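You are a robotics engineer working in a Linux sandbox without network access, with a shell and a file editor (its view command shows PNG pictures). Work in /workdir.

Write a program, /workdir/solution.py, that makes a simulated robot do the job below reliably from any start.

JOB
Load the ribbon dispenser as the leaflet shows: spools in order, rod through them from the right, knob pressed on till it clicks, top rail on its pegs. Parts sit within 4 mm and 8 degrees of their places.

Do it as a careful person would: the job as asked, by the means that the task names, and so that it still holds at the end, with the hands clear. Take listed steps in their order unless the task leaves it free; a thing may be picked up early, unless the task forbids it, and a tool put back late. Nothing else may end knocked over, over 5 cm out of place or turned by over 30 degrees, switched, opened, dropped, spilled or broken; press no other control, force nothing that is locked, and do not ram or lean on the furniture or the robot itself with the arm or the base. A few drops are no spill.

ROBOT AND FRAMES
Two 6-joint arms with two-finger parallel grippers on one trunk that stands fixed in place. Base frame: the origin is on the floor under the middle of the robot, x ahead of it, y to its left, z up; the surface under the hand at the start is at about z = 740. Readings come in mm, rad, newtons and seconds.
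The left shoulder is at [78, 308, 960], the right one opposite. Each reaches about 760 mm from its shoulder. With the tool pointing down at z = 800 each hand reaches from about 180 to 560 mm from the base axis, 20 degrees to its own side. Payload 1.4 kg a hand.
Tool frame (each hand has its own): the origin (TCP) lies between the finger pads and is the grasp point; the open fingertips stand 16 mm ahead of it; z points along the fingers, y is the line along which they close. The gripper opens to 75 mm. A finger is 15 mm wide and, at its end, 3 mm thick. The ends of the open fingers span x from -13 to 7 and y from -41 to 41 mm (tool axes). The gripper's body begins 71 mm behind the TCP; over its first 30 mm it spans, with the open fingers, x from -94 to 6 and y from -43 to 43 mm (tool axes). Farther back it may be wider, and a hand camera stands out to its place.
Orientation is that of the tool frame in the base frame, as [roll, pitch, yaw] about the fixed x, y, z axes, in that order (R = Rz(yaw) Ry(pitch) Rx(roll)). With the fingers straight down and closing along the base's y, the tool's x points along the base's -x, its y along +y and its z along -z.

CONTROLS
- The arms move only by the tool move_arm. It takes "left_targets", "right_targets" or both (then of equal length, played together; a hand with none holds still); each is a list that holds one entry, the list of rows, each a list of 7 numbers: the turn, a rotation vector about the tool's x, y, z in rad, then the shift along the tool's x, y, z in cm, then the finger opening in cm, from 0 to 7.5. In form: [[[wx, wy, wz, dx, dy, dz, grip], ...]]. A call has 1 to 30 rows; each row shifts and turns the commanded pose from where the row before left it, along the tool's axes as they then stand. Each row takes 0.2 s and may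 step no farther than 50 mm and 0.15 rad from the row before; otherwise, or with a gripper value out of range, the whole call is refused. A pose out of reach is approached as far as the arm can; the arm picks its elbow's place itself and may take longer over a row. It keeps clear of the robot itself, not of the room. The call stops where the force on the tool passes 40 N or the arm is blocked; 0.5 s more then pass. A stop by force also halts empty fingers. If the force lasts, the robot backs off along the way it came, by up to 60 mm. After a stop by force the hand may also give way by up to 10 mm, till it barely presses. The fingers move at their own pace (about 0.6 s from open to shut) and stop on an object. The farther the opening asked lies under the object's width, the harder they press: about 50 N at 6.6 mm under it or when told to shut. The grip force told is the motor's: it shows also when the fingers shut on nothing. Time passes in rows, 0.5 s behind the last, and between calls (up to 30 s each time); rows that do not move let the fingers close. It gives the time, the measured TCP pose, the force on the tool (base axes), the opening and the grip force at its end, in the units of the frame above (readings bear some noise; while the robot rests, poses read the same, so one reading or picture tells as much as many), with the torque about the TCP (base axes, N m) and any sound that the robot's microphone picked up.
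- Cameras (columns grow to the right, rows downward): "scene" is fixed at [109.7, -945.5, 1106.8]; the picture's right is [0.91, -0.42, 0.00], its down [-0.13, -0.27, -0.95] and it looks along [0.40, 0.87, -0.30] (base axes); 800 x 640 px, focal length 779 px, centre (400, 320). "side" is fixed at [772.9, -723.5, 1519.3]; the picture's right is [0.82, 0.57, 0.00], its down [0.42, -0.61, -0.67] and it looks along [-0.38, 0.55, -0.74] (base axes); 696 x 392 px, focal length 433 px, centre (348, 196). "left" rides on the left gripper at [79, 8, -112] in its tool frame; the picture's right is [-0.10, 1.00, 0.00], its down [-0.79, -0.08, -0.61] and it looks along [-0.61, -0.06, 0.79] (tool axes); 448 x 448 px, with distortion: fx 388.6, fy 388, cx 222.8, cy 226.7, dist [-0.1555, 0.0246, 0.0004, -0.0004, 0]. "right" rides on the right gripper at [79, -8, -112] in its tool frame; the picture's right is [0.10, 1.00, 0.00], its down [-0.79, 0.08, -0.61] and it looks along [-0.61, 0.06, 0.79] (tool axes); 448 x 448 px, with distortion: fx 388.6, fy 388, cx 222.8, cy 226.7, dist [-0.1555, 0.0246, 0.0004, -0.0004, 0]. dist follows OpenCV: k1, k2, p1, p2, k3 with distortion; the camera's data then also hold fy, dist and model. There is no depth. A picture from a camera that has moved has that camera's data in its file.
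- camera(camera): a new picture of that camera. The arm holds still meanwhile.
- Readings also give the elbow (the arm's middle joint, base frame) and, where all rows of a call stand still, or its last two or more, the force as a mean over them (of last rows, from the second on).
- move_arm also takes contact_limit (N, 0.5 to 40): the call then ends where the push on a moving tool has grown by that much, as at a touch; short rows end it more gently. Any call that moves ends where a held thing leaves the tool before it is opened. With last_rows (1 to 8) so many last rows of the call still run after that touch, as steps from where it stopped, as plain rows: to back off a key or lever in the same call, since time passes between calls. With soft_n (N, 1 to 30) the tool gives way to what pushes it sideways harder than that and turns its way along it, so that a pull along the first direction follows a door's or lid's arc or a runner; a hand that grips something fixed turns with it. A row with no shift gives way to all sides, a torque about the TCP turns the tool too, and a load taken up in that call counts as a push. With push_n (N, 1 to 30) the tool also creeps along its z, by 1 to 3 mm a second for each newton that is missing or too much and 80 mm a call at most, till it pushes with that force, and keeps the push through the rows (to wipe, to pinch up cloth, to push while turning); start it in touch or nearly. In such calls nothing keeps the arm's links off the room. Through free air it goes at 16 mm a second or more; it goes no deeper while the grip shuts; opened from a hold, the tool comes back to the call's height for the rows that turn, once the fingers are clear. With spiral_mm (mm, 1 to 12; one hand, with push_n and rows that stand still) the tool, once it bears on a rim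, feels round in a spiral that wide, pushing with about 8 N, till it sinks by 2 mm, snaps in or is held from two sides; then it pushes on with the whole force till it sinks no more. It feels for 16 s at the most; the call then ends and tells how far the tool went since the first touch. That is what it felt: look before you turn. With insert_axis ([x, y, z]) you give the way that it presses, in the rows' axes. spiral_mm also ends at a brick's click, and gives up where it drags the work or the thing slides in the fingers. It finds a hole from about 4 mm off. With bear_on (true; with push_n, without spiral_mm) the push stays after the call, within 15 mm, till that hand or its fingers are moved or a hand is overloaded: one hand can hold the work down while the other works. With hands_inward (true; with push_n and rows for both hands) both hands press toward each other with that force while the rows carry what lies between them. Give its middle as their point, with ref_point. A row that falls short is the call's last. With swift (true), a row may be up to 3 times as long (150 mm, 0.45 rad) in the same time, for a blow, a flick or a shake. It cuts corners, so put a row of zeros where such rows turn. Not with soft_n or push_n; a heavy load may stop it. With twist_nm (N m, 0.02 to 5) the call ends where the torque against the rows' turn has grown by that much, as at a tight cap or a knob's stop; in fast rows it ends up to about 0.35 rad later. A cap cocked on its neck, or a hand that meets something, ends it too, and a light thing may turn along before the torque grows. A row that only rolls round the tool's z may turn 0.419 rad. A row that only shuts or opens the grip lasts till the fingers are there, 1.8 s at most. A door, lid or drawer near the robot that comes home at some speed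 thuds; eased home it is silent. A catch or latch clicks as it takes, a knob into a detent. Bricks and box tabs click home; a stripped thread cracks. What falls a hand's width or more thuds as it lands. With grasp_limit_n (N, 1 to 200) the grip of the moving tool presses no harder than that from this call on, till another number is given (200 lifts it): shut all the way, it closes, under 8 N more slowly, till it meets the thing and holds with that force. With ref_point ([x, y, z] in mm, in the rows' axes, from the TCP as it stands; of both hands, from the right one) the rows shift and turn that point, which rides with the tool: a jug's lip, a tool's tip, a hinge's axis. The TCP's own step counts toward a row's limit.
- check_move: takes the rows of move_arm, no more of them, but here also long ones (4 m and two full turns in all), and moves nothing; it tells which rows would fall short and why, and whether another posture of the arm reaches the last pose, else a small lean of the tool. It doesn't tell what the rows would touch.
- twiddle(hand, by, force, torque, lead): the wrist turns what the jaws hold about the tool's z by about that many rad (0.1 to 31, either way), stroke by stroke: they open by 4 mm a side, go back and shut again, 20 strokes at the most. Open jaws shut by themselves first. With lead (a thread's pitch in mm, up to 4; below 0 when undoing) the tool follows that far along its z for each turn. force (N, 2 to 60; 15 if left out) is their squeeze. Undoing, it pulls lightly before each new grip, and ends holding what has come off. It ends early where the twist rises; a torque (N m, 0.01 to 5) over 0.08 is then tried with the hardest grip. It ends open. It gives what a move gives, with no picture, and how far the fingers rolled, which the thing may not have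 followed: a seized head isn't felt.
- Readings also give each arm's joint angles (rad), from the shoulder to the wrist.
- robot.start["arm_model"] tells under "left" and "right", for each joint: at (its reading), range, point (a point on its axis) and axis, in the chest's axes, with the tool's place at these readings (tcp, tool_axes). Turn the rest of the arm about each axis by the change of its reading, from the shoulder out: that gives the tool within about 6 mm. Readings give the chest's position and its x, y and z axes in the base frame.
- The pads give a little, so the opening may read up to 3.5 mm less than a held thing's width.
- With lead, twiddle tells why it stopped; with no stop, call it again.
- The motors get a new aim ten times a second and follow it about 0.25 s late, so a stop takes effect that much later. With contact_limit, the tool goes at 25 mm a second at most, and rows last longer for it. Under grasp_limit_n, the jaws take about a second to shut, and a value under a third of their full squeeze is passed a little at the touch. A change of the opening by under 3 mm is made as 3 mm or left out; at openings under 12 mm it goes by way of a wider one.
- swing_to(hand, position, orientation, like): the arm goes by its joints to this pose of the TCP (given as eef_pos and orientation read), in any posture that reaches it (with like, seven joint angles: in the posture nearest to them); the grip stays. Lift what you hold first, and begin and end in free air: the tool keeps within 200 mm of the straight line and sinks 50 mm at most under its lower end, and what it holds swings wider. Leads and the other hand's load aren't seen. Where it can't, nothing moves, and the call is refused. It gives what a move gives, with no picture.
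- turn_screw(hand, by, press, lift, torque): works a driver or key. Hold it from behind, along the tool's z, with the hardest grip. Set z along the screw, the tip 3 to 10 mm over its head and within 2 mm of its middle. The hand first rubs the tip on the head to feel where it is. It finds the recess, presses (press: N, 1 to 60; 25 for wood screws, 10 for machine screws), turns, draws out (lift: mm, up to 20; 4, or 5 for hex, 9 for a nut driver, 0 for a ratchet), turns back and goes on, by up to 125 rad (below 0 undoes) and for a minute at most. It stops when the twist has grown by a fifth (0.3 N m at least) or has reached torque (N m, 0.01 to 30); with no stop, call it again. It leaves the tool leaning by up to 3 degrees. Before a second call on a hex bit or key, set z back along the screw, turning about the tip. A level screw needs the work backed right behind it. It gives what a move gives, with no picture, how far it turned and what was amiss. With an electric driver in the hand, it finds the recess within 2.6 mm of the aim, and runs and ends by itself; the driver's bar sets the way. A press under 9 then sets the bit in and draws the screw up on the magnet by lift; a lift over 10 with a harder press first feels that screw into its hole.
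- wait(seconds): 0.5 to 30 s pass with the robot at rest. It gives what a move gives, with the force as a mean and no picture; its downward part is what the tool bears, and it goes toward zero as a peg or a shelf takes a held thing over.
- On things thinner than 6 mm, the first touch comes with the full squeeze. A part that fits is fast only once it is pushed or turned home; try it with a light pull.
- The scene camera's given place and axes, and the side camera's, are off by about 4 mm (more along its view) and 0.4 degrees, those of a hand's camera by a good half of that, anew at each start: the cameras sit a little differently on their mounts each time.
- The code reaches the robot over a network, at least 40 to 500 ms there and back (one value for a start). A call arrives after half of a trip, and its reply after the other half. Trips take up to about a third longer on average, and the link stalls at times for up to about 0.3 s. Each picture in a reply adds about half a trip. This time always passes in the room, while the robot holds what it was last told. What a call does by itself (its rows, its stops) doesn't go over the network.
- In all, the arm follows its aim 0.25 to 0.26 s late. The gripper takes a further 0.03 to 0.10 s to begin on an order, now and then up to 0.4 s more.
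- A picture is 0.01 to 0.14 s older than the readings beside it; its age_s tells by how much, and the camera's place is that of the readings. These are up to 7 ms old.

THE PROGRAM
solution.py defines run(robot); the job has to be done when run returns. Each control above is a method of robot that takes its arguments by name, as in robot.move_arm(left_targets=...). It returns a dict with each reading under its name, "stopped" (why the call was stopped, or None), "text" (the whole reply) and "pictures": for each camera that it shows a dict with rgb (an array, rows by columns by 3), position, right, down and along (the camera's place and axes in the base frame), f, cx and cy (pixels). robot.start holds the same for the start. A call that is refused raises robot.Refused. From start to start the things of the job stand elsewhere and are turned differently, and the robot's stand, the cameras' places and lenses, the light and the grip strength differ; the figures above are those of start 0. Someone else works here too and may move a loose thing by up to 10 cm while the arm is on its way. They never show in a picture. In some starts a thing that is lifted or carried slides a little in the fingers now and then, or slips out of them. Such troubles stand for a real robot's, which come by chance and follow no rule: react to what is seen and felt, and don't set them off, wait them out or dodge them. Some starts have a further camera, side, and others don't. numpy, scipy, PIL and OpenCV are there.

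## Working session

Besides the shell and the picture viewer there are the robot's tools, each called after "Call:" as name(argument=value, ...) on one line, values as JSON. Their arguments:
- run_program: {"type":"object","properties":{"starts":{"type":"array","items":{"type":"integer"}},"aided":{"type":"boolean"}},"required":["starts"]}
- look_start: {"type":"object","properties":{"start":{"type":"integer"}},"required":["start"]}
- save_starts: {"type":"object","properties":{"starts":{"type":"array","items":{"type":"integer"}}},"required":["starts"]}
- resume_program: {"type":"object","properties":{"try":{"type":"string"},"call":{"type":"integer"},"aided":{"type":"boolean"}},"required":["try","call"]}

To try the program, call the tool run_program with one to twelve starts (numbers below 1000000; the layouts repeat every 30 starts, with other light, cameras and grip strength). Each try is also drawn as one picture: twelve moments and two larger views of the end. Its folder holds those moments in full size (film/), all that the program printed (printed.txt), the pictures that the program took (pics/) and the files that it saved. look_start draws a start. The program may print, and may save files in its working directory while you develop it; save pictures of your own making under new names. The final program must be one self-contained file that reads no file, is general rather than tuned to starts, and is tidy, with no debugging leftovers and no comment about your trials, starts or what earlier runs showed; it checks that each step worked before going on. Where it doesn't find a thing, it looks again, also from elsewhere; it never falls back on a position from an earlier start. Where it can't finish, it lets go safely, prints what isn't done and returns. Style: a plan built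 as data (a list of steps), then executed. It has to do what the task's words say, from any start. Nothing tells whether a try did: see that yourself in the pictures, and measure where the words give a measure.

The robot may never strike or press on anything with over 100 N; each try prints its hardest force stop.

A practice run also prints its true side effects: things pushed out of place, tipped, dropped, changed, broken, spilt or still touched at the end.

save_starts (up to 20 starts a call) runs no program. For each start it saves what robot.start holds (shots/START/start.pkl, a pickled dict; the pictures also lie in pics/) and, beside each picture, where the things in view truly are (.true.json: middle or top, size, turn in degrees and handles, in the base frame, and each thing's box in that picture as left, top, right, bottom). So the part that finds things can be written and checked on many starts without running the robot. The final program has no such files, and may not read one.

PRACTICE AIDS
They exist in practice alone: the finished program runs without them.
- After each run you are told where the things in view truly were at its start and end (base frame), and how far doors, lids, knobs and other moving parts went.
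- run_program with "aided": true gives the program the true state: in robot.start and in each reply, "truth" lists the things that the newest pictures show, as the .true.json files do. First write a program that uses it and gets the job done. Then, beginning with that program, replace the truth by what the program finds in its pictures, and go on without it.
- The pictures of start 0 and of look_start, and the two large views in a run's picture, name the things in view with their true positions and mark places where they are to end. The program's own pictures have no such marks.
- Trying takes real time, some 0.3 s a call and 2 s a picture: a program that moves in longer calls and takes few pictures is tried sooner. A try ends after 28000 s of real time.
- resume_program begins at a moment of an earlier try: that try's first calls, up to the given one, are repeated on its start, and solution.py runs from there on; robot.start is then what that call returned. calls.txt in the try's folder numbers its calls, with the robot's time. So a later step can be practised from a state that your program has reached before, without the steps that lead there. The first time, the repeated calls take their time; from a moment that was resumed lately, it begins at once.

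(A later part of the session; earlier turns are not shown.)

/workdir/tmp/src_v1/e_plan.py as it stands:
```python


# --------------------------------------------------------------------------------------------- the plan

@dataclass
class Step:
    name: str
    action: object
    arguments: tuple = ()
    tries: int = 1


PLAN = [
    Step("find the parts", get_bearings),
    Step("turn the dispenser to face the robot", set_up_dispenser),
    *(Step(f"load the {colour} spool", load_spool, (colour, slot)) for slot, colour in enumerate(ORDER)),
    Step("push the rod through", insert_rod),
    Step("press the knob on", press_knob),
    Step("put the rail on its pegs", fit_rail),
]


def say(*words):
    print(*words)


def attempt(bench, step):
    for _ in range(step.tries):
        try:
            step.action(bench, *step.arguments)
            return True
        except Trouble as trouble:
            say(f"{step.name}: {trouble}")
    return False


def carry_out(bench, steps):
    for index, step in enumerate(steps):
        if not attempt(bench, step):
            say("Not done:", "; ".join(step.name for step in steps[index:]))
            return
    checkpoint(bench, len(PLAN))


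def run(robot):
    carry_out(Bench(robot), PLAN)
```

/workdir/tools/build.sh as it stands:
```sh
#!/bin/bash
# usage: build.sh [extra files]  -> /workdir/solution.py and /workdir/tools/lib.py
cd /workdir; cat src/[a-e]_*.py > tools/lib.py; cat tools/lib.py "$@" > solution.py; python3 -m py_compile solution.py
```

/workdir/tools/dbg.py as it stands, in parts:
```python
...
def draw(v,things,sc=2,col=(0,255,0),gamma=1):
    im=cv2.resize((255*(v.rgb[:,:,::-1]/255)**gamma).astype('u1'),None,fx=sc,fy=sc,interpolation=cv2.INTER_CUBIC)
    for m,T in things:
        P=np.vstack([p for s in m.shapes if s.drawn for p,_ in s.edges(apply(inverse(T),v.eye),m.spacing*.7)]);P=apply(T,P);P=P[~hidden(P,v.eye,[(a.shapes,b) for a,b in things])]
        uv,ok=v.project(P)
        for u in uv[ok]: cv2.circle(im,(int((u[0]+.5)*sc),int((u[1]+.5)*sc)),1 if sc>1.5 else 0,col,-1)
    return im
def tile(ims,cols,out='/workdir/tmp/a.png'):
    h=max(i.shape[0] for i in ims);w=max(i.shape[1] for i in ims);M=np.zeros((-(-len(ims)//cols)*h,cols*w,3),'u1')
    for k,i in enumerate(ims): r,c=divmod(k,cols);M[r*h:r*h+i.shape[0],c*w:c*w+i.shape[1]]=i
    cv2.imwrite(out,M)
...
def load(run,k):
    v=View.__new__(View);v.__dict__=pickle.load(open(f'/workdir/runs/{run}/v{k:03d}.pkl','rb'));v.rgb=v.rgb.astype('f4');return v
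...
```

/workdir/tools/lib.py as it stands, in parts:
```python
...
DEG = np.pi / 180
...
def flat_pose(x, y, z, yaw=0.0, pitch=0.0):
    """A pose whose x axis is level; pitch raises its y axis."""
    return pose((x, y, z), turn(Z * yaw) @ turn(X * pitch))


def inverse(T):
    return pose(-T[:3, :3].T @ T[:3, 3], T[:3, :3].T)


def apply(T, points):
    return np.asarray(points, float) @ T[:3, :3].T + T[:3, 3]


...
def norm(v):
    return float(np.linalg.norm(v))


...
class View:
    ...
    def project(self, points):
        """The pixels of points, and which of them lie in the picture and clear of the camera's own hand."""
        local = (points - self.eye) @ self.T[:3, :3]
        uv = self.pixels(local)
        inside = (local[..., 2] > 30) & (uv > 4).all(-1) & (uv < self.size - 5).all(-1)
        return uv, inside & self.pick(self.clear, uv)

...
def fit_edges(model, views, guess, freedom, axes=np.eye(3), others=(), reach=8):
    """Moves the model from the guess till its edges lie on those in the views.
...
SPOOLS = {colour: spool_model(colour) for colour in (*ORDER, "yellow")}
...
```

```bash
cd /workdir; ls runs | tail -8; cat tools/lg.sh tools/dev.sh tools/ed.py; cat runs/025_start33/printed.txt; cat runs/025_start34/printed.txt
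```

```text
022_start0
023_start0
023_start31
024_start0
025_start32
025_start33
025_start34
025_start35
#!/bin/bash
# lg.sh RUN from to : log lines between calls, without survey looks
awk -F/ -v a=$2 -v b=$3 '$1>=a && $1<=b' /workdir/runs/$1/log.txt | sed -e 's/creep [0-9.]* //; s/\(look [0-9]* [a-z]*\) True/\1/; s/  */ /g; s/\/[0-9]*//' | awk '/> recover/{s=1} /scene/{if(s)s=2} /look/{if(s==1)next; s=0} {if(s==2 && /fit/ && $(NF-4)>0.7)next; print}' | cut -c1-130
#!/bin/bash
# dev.sh [RUN STEP] [extra.py]: debug build, optionally resuming at a checkpoint
cd /workdir; : > tmp/resume.py
if [ -d "runs/$1" ] && [ -n "$1" ]; then python3 - "$1" "$2" <<'PY'
import sys,base64,zlib
r,k=sys.argv[1:];n=int(open(f'runs/{r}/c{k}.txt').read())
open('tmp/resume.py','w').write('RESUME=(%s,%d,%r)\n'%(k,n,base64.b64encode(zlib.compress(open(f'runs/{r}/c{k}.pkl','rb').read()))))
print('resume',r,'call',n)
PY
shift; shift; fi
tools/build.sh src/z_debug.py tmp/resume.py "$@"
def sub(f,a,b):
    f='/workdir/src/'+{'a':'a_geometry.py','b':'b_vision.py','c':'c_arm.py','d':'d_job.py','e':'e_plan.py','z':'z_debug.py'}[f]
    s=open(f).read();assert s.count(a)==1,(f,a,s.count(a));open(f,'w').write(s.replace(a,b))
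def put(f,start,end,text):
    """replace from the line starting with `start` up to (not including) the line starting with `end` (None = EOF)"""
    f='/workdir/src/'+{'a':'a_geometry.py','b':'b_vision.py','c':'c_arm.py','d':'d_job.py','e':'e_plan.py','z':'z_debug.py'}[f]
    s=open(f).read();assert s.count('\n'+start)==1,(f,start,s.count('\n'+start));i=s.index('\n'+start)+1
    j=len(s) if end is None else s.index('\n'+end,i)+1
    open(f,'w').write(s[:i]+text+s[j:])
26 turn the dispenser to face the robot: the dispenser isn't where it was seen
69 turn the dispenser to face the robot: stopped in row 15 (right hand): the held thing left the tool; the comman
161 load the red spool: the red spool stays on top of a divider
463 check the whole: the rod doesn't sit in its place
501 check the whole: the rod doesn't sit in its place
508 Not done: check the whole
188 load the white spool: stopped in row 7 (left hand): the held thing left the tool; the commanded pose is now th
237 load the white spool: can't find the white spool
286 load the white spool: can't find the white spool
335 load the white spool: can't find the white spool
384 load the white spool: can't find the white spool
391 Not done: load the white spool; load the blue spool; push the rod through; press the knob on; centre the rod; put the ra
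```

```bash
cd /workdir/tools; cat dbg.py show.py zoom.py; ./lg.sh 025_start33 15 110 | cut -c1-170
```

```text
from lib import *
import pickle,json,glob,sys,time
np.set_printoptions(precision=2,suppress=True,linewidth=170)
def draw(v,things,sc=2,col=(0,255,0),gamma=1):
    im=cv2.resize((255*(v.rgb[:,:,::-1]/255)**gamma).astype('u1'),None,fx=sc,fy=sc,interpolation=cv2.INTER_CUBIC)
    for m,T in things:
        P=np.vstack([p for s in m.shapes if s.drawn for p,_ in s.edges(apply(inverse(T),v.eye),m.spacing*.7)]);P=apply(T,P);P=P[~hidden(P,v.eye,[(a.shapes,b) for a,b in things])]
        uv,ok=v.project(P)
        for u in uv[ok]: cv2.circle(im,(int((u[0]+.5)*sc),int((u[1]+.5)*sc)),1 if sc>1.5 else 0,col,-1)
    return im
def tile(ims,cols,out='/workdir/tmp/a.png'):
    h=max(i.shape[0] for i in ims);w=max(i.shape[1] for i in ims);M=np.zeros((-(-len(ims)//cols)*h,cols*w,3),'u1')
    for k,i in enumerate(ims): r,c=divmod(k,cols);M[r*h:r*h+i.shape[0],c*w:c*w+i.shape[1]]=i
    cv2.imwrite(out,M)
def read_pose(r,h): return pose(r[h+'_eef_pos'],Rotation.from_euler('xyz',r[h+'_orientation']).as_matrix())
def tpose(t,z=None):
    T=flat_pose(*t['centre'],np.radians(t['yaw']+90))
    if z is not None:T[2,3]=z
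    return T
def shot(s):
    st=pickle.load(open(f'/workdir/shots/{s}/start.pkl','rb'));th={}
    for f in glob.glob(f'/workdir/shots/{s}/pics/*.true.json'):
        for t in json.load(open(f))['things']:th[t['name']]=t
    return st,th
U=np.array([1,1,1,57.3,57.3,57.3])
def load(run,k):
    v=View.__new__(View);v.__dict__=pickle.load(open(f'/workdir/runs/{run}/v{k:03d}.pkl','rb'));v.rgb=v.rgb.astype('f4');return v
def truth(run):
    th={t['name']:t for t in pickle.load(open(f'/workdir/runs/{run}/truth.pkl','rb'))};B=tpose(th['grey project board'],746)
    return {k:inverse(B)@tpose(t,746 if k=='ribbon dispenser' else None) for k,t in th.items()}
def fits(run):
    out=[]
    with open(f'/workdir/runs/{run}/fits.pkl','rb') as f:
        while True:
            try:out.append(pickle.load(f))
            except EOFError:return out
def show(run,ks,cols=4,sc=1,gamma=1):
    F=fits(run);M={m.name:m for m in PARTS};ims=[]
    for k in ks:
        v=load(run,k);th={n:T for n,vs,T,_,_ in F if k in vs};im=draw(v,[(M[n],T) for n,T in th.items()],sc,gamma=gamma)
        if v.tag=='scene':im=cv2.resize(im,None,fx=.56,fy=.56,interpolation=cv2.INTER_AREA)
        else:im=np.ascontiguousarray(im[::-1,::-1])
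        cv2.putText(im,str(k),(4,18),0,.6,(0,255,255),2);ims.append(im)
    tile(ims,cols)
from dbg import *
# show.py run scale cols k k k-k
ks=[k for a in sys.argv[4:] for k in (range(int(a.split('-')[0]),int(a.split('-')[-1])+1))]
show(sys.argv[1],ks,int(sys.argv[3]),float(sys.argv[2]))
import sys;sys.path.insert(0,'/workdir/tools')
from dbg import *
# v1.py run gamma k[:name:idx]...  zoomed crops round the first fit of each view
run=sys.argv[1];F=fits(run);M={m.name:m for m in PARTS};ims=[]
for a in sys.argv[3:]:
    k=int(a);v=load(run,k);th={}
    for n,vs,T,_,_ in F:
        if k in vs:th.setdefault(n,T)
    im=draw(v,[(M[n],T) for n,T in th.items()],2,gamma=float(sys.argv[2]));im=np.ascontiguousarray(im[::-1,::-1][220:820,148:748]);cv2.putText(im,a,(4,18),0,.6,(0,255,255),2);ims.append(im)
tile(ims,3)
16 look 5 right [-0.6 2.4 -0.6 0.2 0. 0.2] at [ 3. -236. 154.] grip 75.00
19 look 6 left [ 0.6 -0.1 0.2 0.2 -0. 0.1] at [ 0. 111. 154.] grip 75.00
21 look 7 right [ 0.5 -1.2 -0.8 0. 0.2 -0.1] at [ 0. -114. 154.] grip 75.00
22 scene 8
22 FIND dispenser [-43. -18.9 -0.1] yaw 84.90 pitch 0.02 sup 0.86 merit 0.58
22 fit dispenser [-0. 0. -0.1 0.2 0. 0. ] sup 0.86 merit 0.58 n 2797
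22 FIND rod [ 110. -239.9 20. ] yaw 0.06 pitch 0.06 sup 0.80 merit 0.67
22 fit rod [0. 0. 0. 0.1 0. 0. ] sup 0.80 merit 0.67 n 616
22 FIND rail [-100. -239.9 11.4] yaw -0.03 pitch 0.01 sup 0.90 merit 0.81
22 fit rail [ 0. 0. -0. 0. 0. 0.] sup 0.90 merit 0.81 n 778
22 FIND red spool [ 95.2 279. 27.7] yaw 0.03 pitch 0.05 sup 0.86 merit 0.63
22 fit red spool [-0. 0. 0.1 0. -0. -0. ] sup 0.86 merit 0.62 n 460
22 FIND black spool [ 5.1 223.1 27.7] yaw -0.08 pitch -0.02 sup 0.89 merit 0.46
22 fit black spool [ 0. -0. 0.1 -0. 0. 0. ] sup 0.89 merit 0.46 n 582
22 FIND pink spool [ 95.2 167. 27.7] yaw 179.83 pitch 0.01 sup 0.77 merit 0.57
22 fit pink spool [ 0. 0. 0.1 -0. 0. 0.1] sup 0.76 merit 0.57 n 473
22 FIND green spool [ 95.1 335.1 27.6] yaw 0.12 pitch -0.00 sup 0.85 merit 0.64
22 fit green spool [-0. 0. 0. -0. -0. 0.] sup 0.85 merit 0.64 n 291
22 FIND white spool [ 5.1 279. 27.7] yaw -0.10 pitch 0.04 sup 0.83 merit 0.60
22 fit white spool [-0. -0. 0.1 0. -0. -0. ] sup 0.83 merit 0.60 n 449
22 FIND blue spool [ 95.2 222.9 27.5] yaw 0.12 pitch 0.02 sup 0.86 merit 0.54
22 fit blue spool [-0. 0. -0.1 0. 0. -0.1] sup 0.86 merit 0.54 n 467
22 FIND yellow spool [ 5.1 335.2 27.7] yaw -0.02 pitch -0.02 sup 0.90 merit 0.75
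22 fit yellow spool [ 0. -0. 0.1 -0. 0. -0. ] sup 0.90 merit 0.75 n 384
22 FIND knob [-94.9 200. 17. ] yaw 0.85 pitch -0.02 sup 0.88 merit 0.72
22 fit knob [-0. 0. -0. -0. -0. -0.7] sup 0.88 merit 0.71 n 384
22 STEP 2 turn the dispenser to face the robot real 168
26 look 9 right [ 0.1 -0.3 0.2 0. -0. 0. ] at [-46. -63. 135.] grip 75.00
26 fit dispenser [-1. -2.5 0. 0. 0. 0.7] sup 0.07 merit 0.00 n 581
26 FIND dispenser [-83. -90.5 -0. ] yaw 86.88 pitch 0.03 sup 0.31 merit 0.12
26 FIND dispenser [0. 0. 0.] yaw -0.00 pitch 0.00 sup 0.00 merit 0.00
26 SAY turn the dispenser to face the robot: the dispenser isn't where it was seen
26 > recover turn the dispenser to face the robot
26 > free_hands
54 scene 18
54 fit dispenser [-3.7 -2. 0.4 -0.2 -0.2 -1.3] sup 0.16 merit 0.01 n 2689
54 FIND dispenser [ -2.7 -96.6 -0. ] yaw 85.39 pitch -0.03 sup 0.86 merit 0.62
54 FIND dispenser [0. 0. 0.] yaw -0.00 pitch 0.00 sup 0.00 merit 0.00
58 look 19 right [ 0.2 -0.4 0.1 -0. -0. -0.1] at [ -9. -141. 133.] grip 75.00
58 fit dispenser [ 0. 0.1 -0.1 -0.1 -0. 0. ] sup 0.88 merit 0.69 n 575
58 > carry_plan
61 look 20 right [-0.6 -0.6 0. 0.1 0.1 -0.1] at [ -1. -99. 105.] grip 75.00
61 fit dispenser [-0. 0.1 -0.1 -0.1 0. 0. ] sup 0.84 merit 0.59 n 593
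61 > grip right dispenser
65 look 21 right [-1.3 0.5 0.3 0. 0. 0.1] at [ -4. -98. 39.] grip 75.00
65 fit dispenser [ 0.1 -0.1 0. -0.1 -0.1 -0.1] sup 0.74 merit 0.63 n 387
68 TEXT stopped in row 15 (right hand): the held thing left the tool; the commanded pose is now the measured one
68 STOPPED stopped in row 15 (right hand): the held thing left the tool; the commanded pose is now the measured one
69 SAY turn the dispenser to face the robot: stopped in row 15 (right hand): the held thing left the tool; the commanded pose is n
69 > recover turn the dispenser to face the robot
69 > free_hands
97 scene 30
97 fit dispenser [ 2.7 3.1 -0. -0. 0. 0.6] sup 0.13 merit 0.01 n 2915
97 FIND dispenser [-64.3 -0.9 -0. ] yaw 62.59 pitch 0.03 sup 0.85 merit 0.55
97 FIND dispenser [0. 0. 0.] yaw -0.00 pitch 0.00 sup 0.00 merit 0.00
101 look 31 right [ 0.5 -0.3 0. -0. 0.1 -0. ] at [-84. -41. 135.] grip 74.70
101 fit dispenser [-0.1 -0.2 -0.1 -0. 0. -0.1] sup 0.83 merit 0.55 n 575
101 > carry_plan
104 look 32 right [-0.2 -0.1 0.1 -0. 0.1 -0. ] at [-76. -10. 110.] grip 74.70
104 fit dispenser [ 0.1 0.1 -0. -0.1 0. 0. ] sup 0.84 merit 0.53 n 589
104 > grip right dispenser
109 look 33 right [-0.9 -1.4 -0.1 0.1 0. 0. ] at [-65. -4. 39.] grip 74.70
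109 fit dispenser [-0. -0. 0. -0. 0.1 -0. ] sup 0.77 merit 0.67 n 384
```

```bash
cd /workdir/tools; ./lg.sh 025_start33 345 510 | cut -c1-150 | grep -v "^[0-9]* look" | head -120
```

```text
347 fit rod [-0.2 -0.2 -0. 0. 0. 0.2] sup 0.65 merit 0.57 n 84
347 > grip right rod
351 fit rod [ 0.3 0.2 0. 0. -0. -0.4] sup 0.69 merit 0.63 n 84
356 fit dispenser [-0.1 0.7 -0. 0. -0. -0. ] sup 0.83 merit 0.53 n 144
363 scene 86
363 fit rod [ 0.1 -0.1 -0.4 -0. 0. 0.1] sup 0.69 merit 0.66 n 420
363 fit dispenser [-0. -0.1 -0. 0. -0. 0. ] sup 0.84 merit 0.53 n 143
368 fit dispenser [ 0.4 -0.5 -0. -0.2 -0.1 0. ] sup 0.87 merit 0.61 n 270
368 rod -70 (0, 0) [ -0.4 -70.59 39.82]
372 fit dispenser [ 0.1 0. -0. -0.2 -0.1 0. ] sup 0.86 merit 0.62 n 270
372 rod -20 (0, 0) [ 0.48 -21.39 39.98]
376 fit dispenser [-0. -0.1 -0. -0.2 -0.1 0. ] sup 0.88 merit 0.61 n 270
376 rod 30 (0, 0) [-0.08 30.19 39.8 ]
380 fit dispenser [ 0.1 -0.1 -0. -0.2 -0.1 0. ] sup 0.83 merit 0.60 n 270
380 rod 68 (0, 0) [-0.23 67.68 39.92]
383 fit dispenser [-0.1 0.1 -0. -0.2 -0.1 -0. ] sup 0.85 merit 0.63 n 270
383 rod 92 (0, 0) [-0.11 91.23 39.87]
386 fit dispenser [-0. -0.1 -0. -0.2 -0.1 -0. ] sup 0.82 merit 0.55 n 269
386 rod 107.50 (0, 0) [ -0.17 107.74 39.78]
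389 scene 94
389 fit rod [-0.1 -0.1 0.2 -0.2 -0. -0.2] sup 0.71 merit 0.56 n 99
389 rod in [ 0.13 106.55 40.41]
389 STEP 10 press the knob on real 953
392 fit knob [-0.2 -0.1 -0. -0. -0. -0.2] sup 0.88 merit 0.80 n 96
392 > grip left knob
397 fit knob [-0. -0.5 -0.1 -0. 0. -0.1] sup 0.81 merit 0.78 n 94
403 fit knob [ 0. -0.3 0.6 -0.2 -0. 0.1] sup 0.84 merit 0.80 n 50
403 fit dispenser [-0.3 0.6 -0.1 -0. 0. 0.1] sup 0.87 merit 0.76 n 134
407 fit knob [ 0. -0.1 0.1 -0.2 0. 0.2] sup 0.90 merit 0.84 n 52
407 fit dispenser [-0. -1.2 -0.1 -0.1 0.1 -0.1] sup 0.81 merit 0.61 n 111
409 on [-0.01 96.01 39.44] [ 0.46 107.22 40.47]
410 press 6 [-0.09 93.24 41.16] [ 0.6 108.56 41.94] [0. 6.2 0.2] [-0.9 -5. -1.1]
411 press 12 [-0.51 91.7 41.02] [ 0.02 110.22 44.37] [ 1.1 11. -0.9] [ -0.1 -10.6 -0.2]
412 TEXT heard: snap
412 press 18 [ 2.22 88.67 43.18] [ 1.87 111.73 45.73] [ 2.5 15. -0.4] [ -0.4 -15.9 -1.4]
413 press 0 [ 1.85 94.21 40.25] [ 2.36 107.29 41.27] [ 1.2 -0.5 -0.3] [ 1.3 1.1 -1.7]
415 STEP 11 centre the rod real 1059
417 fit dispenser [ 1.5 1.2 -0.1 -0.1 0. -0.5] sup 0.83 merit 0.47 n 145
418 scene 100
418 fit knob [-0.8 -0.8 -0. -0. 0. 0.2] sup 0.74 merit 0.70 n 95
418 centre -0.76 [ 0.04 -3.9 41.54]
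420 STEP 12 put the rail on its pegs real 1066
425 fit rail [0.1 0.1 0.1 0. 0. 0. ] sup 1.00 merit 0.95 n 128
425 > grip right rail
429 fit rail [-0.1 0.1 0.1 -0. 0. 0. ] sup 1.00 merit 0.93 n 119
434 scene 104
434 fit rail [ 0.2 -0.4 0.1 -0. -0.1 0. ] sup 0.75 merit 0.57 n 335
434 fit dispenser [-0. 1. -0.1 0. -0. 0.1] sup 0.94 merit 0.49 n 65
439 scene 106
439 fit rail [ 0.1 -0.4 0.1 0. -0.2 -0.1] sup 0.73 merit 0.55 n 335
439 fit dispenser [-0. -0.2 -0.1 -0. -0. -0. ] sup 0.97 merit 0.58 n 78
442 rail [ -0.35 -85.85 93.81] [ 0.39 85.15 94.03]
444 rail [ 0.63 -85.48 83.4 ] [ 0.65 85.52 83.11]
447 scene 108
447 fit rail [-0.1 0. -0. 0. -0.1 0.1] sup 0.76 merit 0.56 n 335
447 fit dispenser [ 0.1 0.2 -0.1 0. -0. 0. ] sup 0.99 merit 0.59 n 78
447 rail [ 0.56 -85.77 83.54] [ 0.39 85.23 83.2 ]
448 rail [ 0.63 -85.93 79.04] [ 0.66 85.07 78.69] [-2.7 -1.2 -0.2]
452 fit dispenser [ 0.1 -0.1 -0.1 -0. -0. -0.1] sup 0.94 merit 0.47 n 126
453 scene 110
453 fit rail [ 0.7 0.6 0.1 -0. -0.3 0.1] sup 0.92 merit 0.81 n 364
453 STEP 13 check the whole real 1134
463 scene 113
463 fit dispenser [ 0. -0.2 0. -0. -0.1 0. ] sup 0.79 merit 0.59 n 748
463 fit red spool [-0.4 0.8 -0. -0. 0. -0.4] sup 0.89 merit 0.50 n 89
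463 final red spool [-0.39 0.83 -0.02 0. 0. -0.43]
463 fit black spool [ 0.4 -0.7 0. 0. -0. -0.6] sup 0.87 merit 0.54 n 108
463 final black spool [ 0.42 -0.69 0.02 0. 0. -0.57]
463 fit pink spool [ 1.2 -2. -0.1 -0. 0. -2.3] sup 0.77 merit 0.32 n 132
463 final pink spool [ 1.15 -2. -0.07 0. 0. -2.3 ]
463 fit green spool [-0.1 0.5 -0.1 0. -0. -0.2] sup 0.86 merit 0.58 n 146
463 final green spool [-0.14 0.49 -0.08 0. 0. -0.16]
463 fit white spool [ 0.5 -2.5 -0. -0. 0. -3.8] sup 0.76 merit 0.49 n 105
463 final white spool [ 0.53 -2.51 -0.03 0. 0. -3.82]
463 fit blue spool [-0.7 -0.2 -0. 0. -0. -3.1] sup 0.74 merit 0.47 n 43
463 final blue spool [-0.71 -0.17 -0.01 0. 0. -3.05]
463 fit rod [ 9. -3. 0. -0. 0. -5.5] sup 0.35 merit 0.22 n 144
463 SAY check the whole: the rod doesn't sit in its place
463 > recover check the whole
463 > free_hands
491 scene 122
491 fit rod [-1.4 0.2 0.3 -0.4 -0. 0.3] sup 0.46 merit 0.29 n 186
491 FIND rod [-74. -2.3 20. ] yaw -178.92 pitch -0.06 sup 0.30 merit 0.22
491 FIND rod [-127.5 -14.4 38.7] yaw 174.63 pitch 2.61 sup 0.43 merit 0.24
501 scene 125
501 fit dispenser [ 0.2 -0.1 0. 0. -0.1 -0.1] sup 0.79 merit 0.59 n 755
501 fit red spool [-0.4 0.8 -0. -0. 0. -0.1] sup 0.87 merit 0.48 n 89
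501 final red spool [-0.36 0.83 -0.03 0. 0. -0.13]
501 fit black spool [ 0.2 -0.5 0. -0. 0. -0.4] sup 0.88 merit 0.55 n 109
501 final black spool [ 0.19 -0.52 0.02 0. 0. -0.43]
501 fit pink spool [ 1.4 -1.2 0. -0. 0. -0.8] sup 0.75 merit 0.33 n 126
501 final pink spool [ 1.36 -1.25 0.02 0. 0. -0.75]
501 fit green spool [-0.2 0.5 -0.1 0. 0. 0.2] sup 0.85 merit 0.60 n 137
501 final green spool [-0.16 0.53 -0.05 0. 0. 0.22]
501 fit white spool [ 0.6 -2.4 -0. -0. 0. -3.8] sup 0.78 merit 0.51 n 105
501 final white spool [ 0.6 -2.38 -0.03 0. 0. -3.8 ]
501 fit blue spool [ 1.2 0.6 -0. 0. -0. -2.4] sup 0.82 merit 0.47 n 39
501 final blue spool [ 1.17 0.56 -0. 0. 0. -2.38]
501 fit rod [ 9.5 -2.8 -0. 0. -0. -5.6] sup 0.42 merit 0.29 n 144
501 SAY check the whole: the rod doesn't sit in its place
501 > free_hands
508 SAY Not done: check the whole
508 END real 1253
```

```bash
cd /workdir/tools; ./lg.sh 025_start34 170 290 | cut -c1-150 | head -60; ls ../runs/025_start34 | grep -v "^v" | tr '\n' ' '
```

```text
177 look 36 left [-0.2 0.1 0.2 -0.1 -0.1 0. ] at [ -9. -57. 98.] grip 65.10
177 fit dispenser [ 0. -0.2 -0.1 0.1 -0. 0. ] sup 0.95 merit 0.54 n 144
177 fit green spool [ 0.1 1.1 -0. -0. -0. 0.2] sup 0.89 merit 0.74 n 94
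177 STEP 7 load the white spool real 486
180 look 37 left [ 0.3 -0.2 -0.2 -0. -0. -0.1] at [ 5. 300. 100.] grip 75.00
180 fit white spool [-0.1 -0. 0. 0. 0. 0.1] sup 0.82 merit 0.50 n 130
180 > grip left white spool
185 look 38 left [ 0.4 -0.3 0.1 -0.1 -0. -0.1] at [ 6. 284. 35.] grip 75.00
185 fit white spool [-0. 0. 0. -0. -0. -0.1] sup 0.84 merit 0.48 n 106
187 TEXT stopped in row 7 (left hand): the held thing left the tool; the commanded pose is now the measured one
187 STOPPED stopped in row 7 (left hand): the held thing left the tool; the commanded pose is now the measured one
188 SAY load the white spool: stopped in row 7 (left hand): the held thing left the tool; the commanded pose is now the measured o
188 > recover load the white spool
188 > free_hands
216 scene 47
216 fit white spool [ 2.2 -0.3 0. -0. 0. -1.8] sup 0.20 merit 0.02 n 515
216 FIND white spool [-21.4 224.9 19.9] yaw 24.59 pitch 1.37 sup 0.34 merit 0.11
216 FIND white spool [ 8.7 -70.2 39.4] yaw -130.73 pitch 85.04 sup 0.41 merit 0.15
219 look 48 left [-0.6 -0.4 -0.1 -0.2 0.2 -0. ] at [-147. 255. 156.] grip 74.80
221 look 49 right [-0.4 -0. 0.2 0. 0. -0. ] at [-146. -257. 157.] grip 72.60
224 look 50 left [ 0. -0. 0. 0. -0.1 0. ] at [-66. 339. 155.] grip 74.80
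226 look 51 right [ 0. 0.2 0.1 0. -0.1 0.1] at [ -64. -340. 154.] grip 72.60
229 look 52 left [-0.2 0.2 -0.3 -0.1 0. 0. ] at [ 52. 157. 154.] grip 74.80
231 look 53 right [-0.3 -0.1 -0.2 -0.1 0.1 0.1] at [ 54. -157. 155.] grip 72.60
234 look 54 left [-0.6 -0.1 -0.1 0. 0.2 -0.1] at [-90. 155. 156.] grip 74.80
236 look 55 right [-0.3 0.2 0.1 0.1 0. 0.1] at [ -91. -157. 156.] grip 72.60
237 scene 56
237 fit white spool [ 1.5 0.8 -0. 0. 0. 3.6] sup 0.23 merit 0.03 n 925
237 FIND white spool [-23.5 -55.6 9.6] yaw -151.11 pitch 84.82 sup 0.42 merit 0.18
237 FIND white spool [ -11.5 -105.4 34.4] yaw 111.73 pitch 4.99 sup 0.39 merit 0.14
237 SAY load the white spool: can't find the white spool
237 > recover load the white spool
237 > free_hands
265 scene 65
265 fit white spool [ 2.1 -0.5 0. -0. 0. -1.5] sup 0.20 merit 0.02 n 502
265 FIND white spool [-18. 227.9 21.8] yaw 147.65 pitch 3.41 sup 0.36 merit 0.13
265 FIND white spool [ 8.4 -70.2 39.8] yaw -138.46 pitch 84.75 sup 0.39 merit 0.14
268 look 66 left [-0.1 0.3 0. -0.1 0.2 0.1] at [-145. 257. 157.] grip 74.80
270 look 67 right [-0. -0.3 0. -0. 0. -0. ] at [-146. -257. 155.] grip 72.60
273 look 68 left [ 0.1 -0.2 0.1 0.1 0. -0.1] at [-66. 340. 156.] grip 74.80
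275 look 69 right [-0.3 -0.5 0.3 0. -0. -0.1] at [ -65. -340. 154.] grip 72.60
278 look 70 left [-0.2 -0.5 0.1 -0. 0.1 -0.1] at [ 54. 156. 154.] grip 74.80
280 look 71 right [-0.2 -0.2 0. -0. 0. 0. ] at [ 55. -156. 154.] grip 72.60
283 look 72 left [-0.1 -0.4 0. 0. 0.1 0.1] at [-89. 154. 156.] grip 74.80
285 look 73 right [ 0.1 -0.2 -0.1 0.1 0. 0. ] at [ -89. -157. 156.] grip 72.60
286 scene 74
286 fit white spool [1.3 2.3 0. 0. 0. 5.7] sup 0.25 merit 0.03 n 914
286 FIND white spool [-25.3 -49.7 10.4] yaw 11.54 pitch 82.07 sup 0.45 merit 0.17
286 FIND white spool [ -12. -105.6 34.9] yaw 108.91 pitch 6.26 sup 0.40 merit 0.14
286 SAY load the white spool: can't find the white spool
286 > recover load the white spool
286 > free_hands
c0.pkl c0.txt c1.pkl c1.txt c2.pkl c2.txt c3.pkl c3.txt c4.pkl c4.txt c5.pkl c5.txt c6.pkl c6.txt c7.pkl c7.txt calls.txt ease.txt film film.png fits.pkl log.txt moves.txt pics printed.txt solution.py 
```

```bash
cd /workdir/tools; ./build.sh >/dev/null; python3 - <<'E'
from dbg import *
ims=[]
for k in (39,41,43,48,50,52):
    v=load('025_start34',k)
    uv,ok=v.project(np.array([[-21,222,16.]]))
    print(k,v.tag,uv,ok)
    u=np.clip(uv[0].astype(int),90,448-90)
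    im=v.rgb[u[1]-90:u[1]+90,u[0]-90:u[0]+90,::-1].astype('u1')[::-1,::-1]
    ims.append(cv2.resize(im,None,fx=2.5,fy=2.5,interpolation=cv2.INTER_CUBIC))
tile(ims,3)
E
```

```text
39 left [[288.3  220.65]] [ True]
41 left [[83.99 26.84]] [ True]
43 left [[119.2  108.88]] [ True]
48 left [[313.52 176.02]] [ True]
50 left [[ 62.32 131.25]] [ True]
52 left [[ 188.38 -133.45]] [False]
```

View /workdir/tmp/a.png

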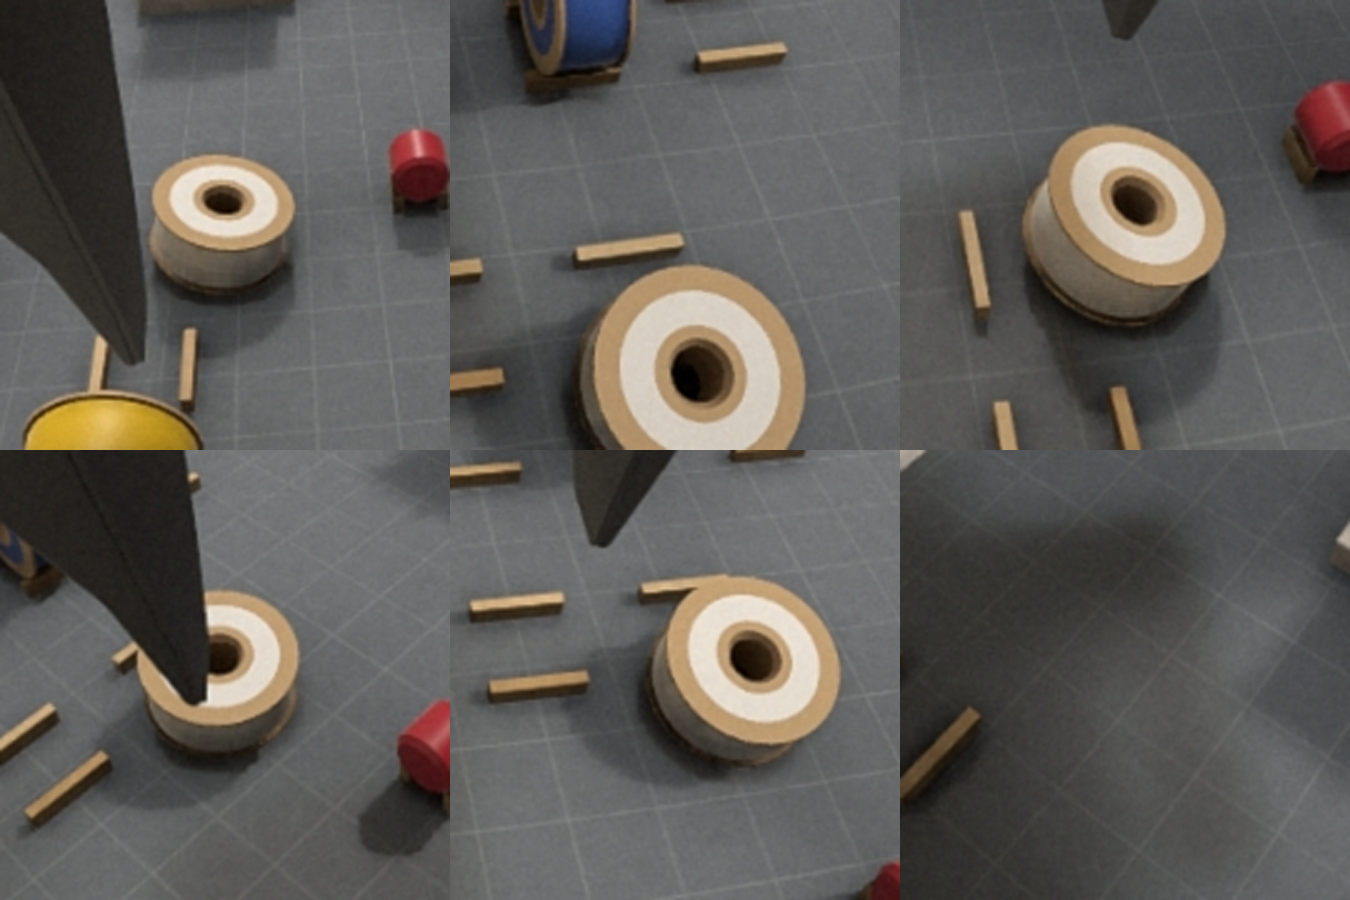

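```bash
cd /workdir/tools; python3 - <<'E'
from dbg import *
V=[load('025_start34',k) for k in (39,41,43,48,50)]
m=SPOOLS['white']
best=None
for yaw in range(0,360,45):
  for p in (90,78):
    g=flat_pose(-21,222,15,yaw*DEG,p*DEG)
    f=fit_edges(m,V,g,[8,8,8,.3,.3,.3],reach=12)
    if best is None or f.support>best.support:best=f
print(best.T,best.support)
T=best.T
ims=[]
for v in V:
    s=np.sign(apply(inverse(T),v.eye)[1])
    r=np.arange(0,28,.25);a=np.linspace(0,2*np.pi,120)
    P=np.stack([r[:,None]*np.cos(a),0*r[:,None]*a+s*11.05,r[:,None]*np.sin(a)],-1)
    uv,ok=v.project(apply(T,P))
    im=cv2.remap(v.rgb,uv[...,0].astype('f4'),uv[...,1].astype('f4'),cv2.INTER_LINEAR)
    ims.append(cv2.resize(im[:,:,::-1].astype('u1'),None,fx=2,fy=4))
    pr=np.array([np.median(im[i][ok[i]],0) for i in range(len(r))]);d=np.linalg.norm(np.diff(pr,axis=0),axis=1)
    print([(float(r[i]+.125),round(float(d[i]))) for i in range(1,len(d)-1) if d[i]>d[i-1] and d[i]>=d[i+1] and d[i]>5])
tile(ims+[draw(v,[(m,T)],1) for v in V[:3]],4)
E
```

```text
[[ -0.    -0.22   0.98 -20.5 ]
 [  1.    -0.01  -0.   222.71]
 [  0.01   0.98   0.22  16.53]
 [  0.     0.     0.     1.  ]] 0.8557213930348259
[(5.625, 12), (6.875, 17), (7.625, 24), (11.125, 15), (18.875, 14), (19.375, 15), (25.125, 15)]
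[(6.125, 24), (7.375, 26), (7.875, 29), (10.875, 28), (18.875, 26), (25.125, 26), (26.125, 5)]
[(5.375, 13), (7.875, 28), (10.875, 20), (19.125, 20), (25.125, 22)]
[(5.875, 17), (7.875, 25), (11.125, 21), (19.125, 20), (25.125, 22)]
[(6.125, 17), (7.875, 30), (10.875, 23), (19.125, 23), (25.125, 26)]
numpy/_core/fromnumeric.py:3860: RuntimeWarning: Mean of empty slice.
  return _methods._mean(a, axis=axis, dtype=dtype,
numpy/_core/_methods.py:136: RuntimeWarning: invalid value encountered in divide
  ret = um.true_divide(
```

View /workdir/tmp/a.png

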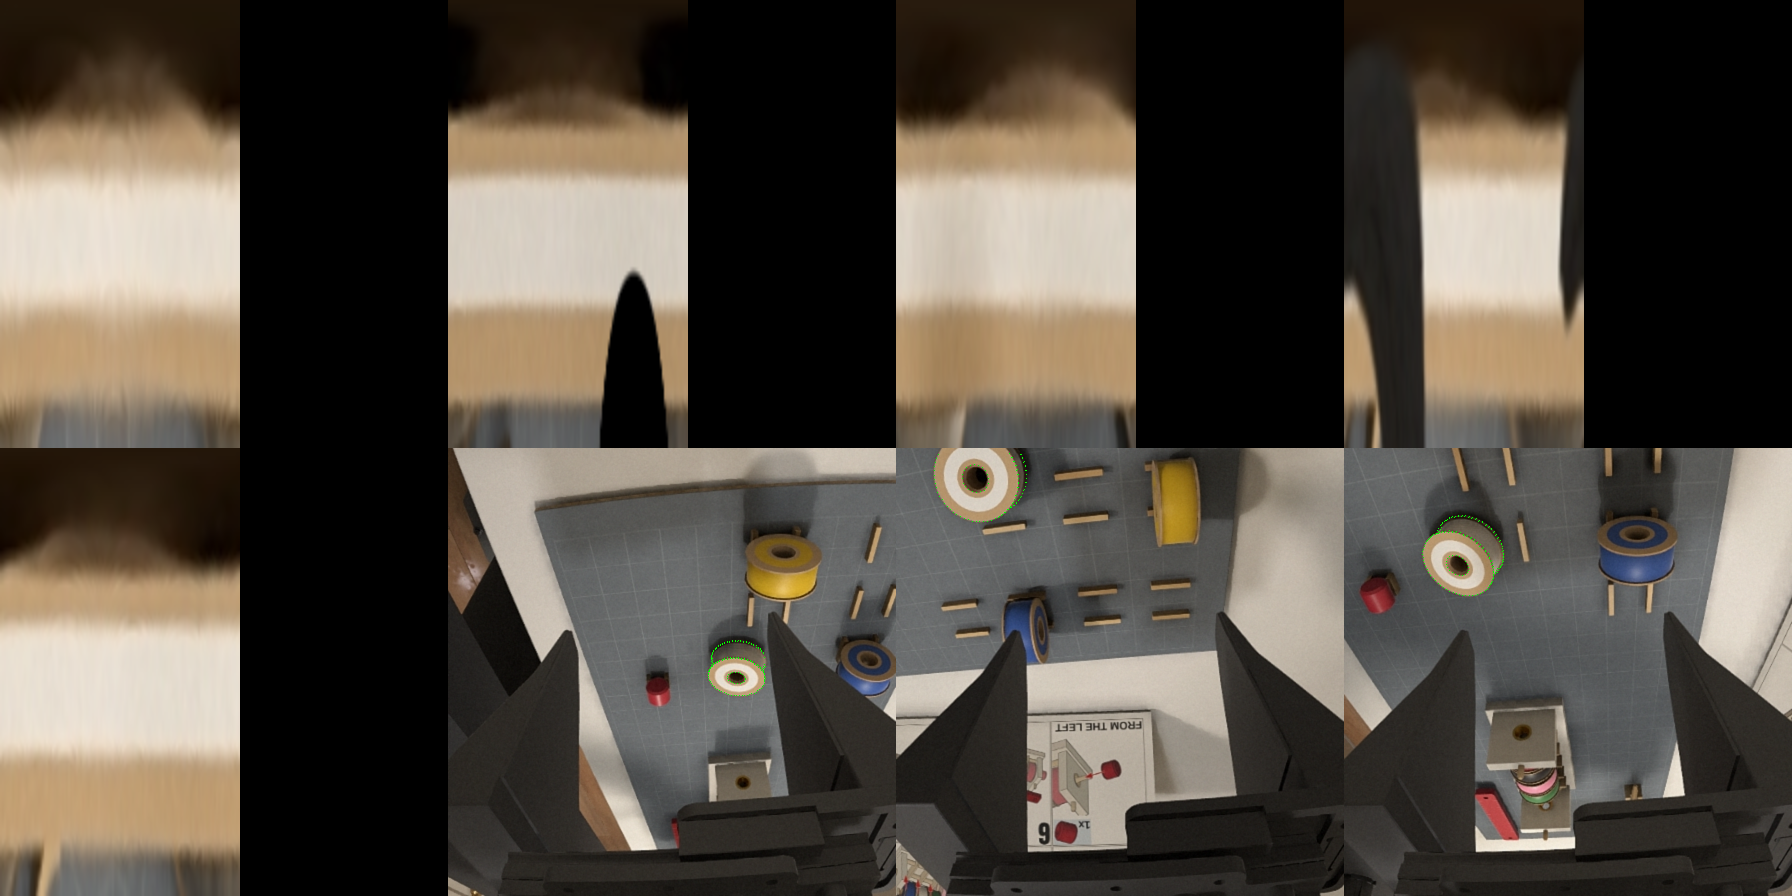

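```bash
cd /workdir/tools; for s in 32 33 34 35; do stat -c '%y %n' ../runs/025_start$s/{solution.py,c0.pkl,printed.txt} | cut -c12-19,36-; tail -1 ../runs/025_start$s/log.txt; done; nproc; python3 show.py 025_start33 1.5 2 111-112; python3 - <<'E'
import json,glob
f=sorted(glob.glob('/workdir/shots/0/pics/*.true.json'))[0]
d=json.load(open(f));print(d.keys())
for t in d['things']:
    if 'rod' in t['name'] or 'knob' in t['name']:print(t)
E
```

```text
19:14:28 ../runs/025_start32/solution.py
19:14:29 ../runs/025_start32/c0.pkl
19:41:38 ../runs/025_start32/printed.txt
684/1654 END real 1629
19:14:27 ../runs/025_start33/solution.py
19:14:27 ../runs/025_start33/c0.pkl
19:35:21 ../runs/025_start33/printed.txt
508/1258 END real 1253
19:14:27 ../runs/025_start34/solution.py
19:14:28 ../runs/025_start34/c0.pkl
19:32:55 ../runs/025_start34/printed.txt
391/967 END real 1107
19:14:27 ../runs/025_start35/solution.py
19:14:28 ../runs/025_start35/c0.pkl
19:29:01 ../runs/025_start35/printed.txt
375/967 END real 873
2
dict_keys(['time_s', 'things'])
{'name': 'spool rod', 'centre': [513.0, -413.0, 766.0], 'size': [22.0, 22.0, 220.0], 'yaw': -180.0, 'tilt': 90, 'foot_top_z': [755.0, 777.0]}
{'name': 'red end knob', 'centre': [309.0, 27.0, 763.0], 'size': [22.0, 22.0, 20.0], 'yaw': -90.0, 'tilt': 90, 'foot_top_z': [752.0, 774.0]}
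```

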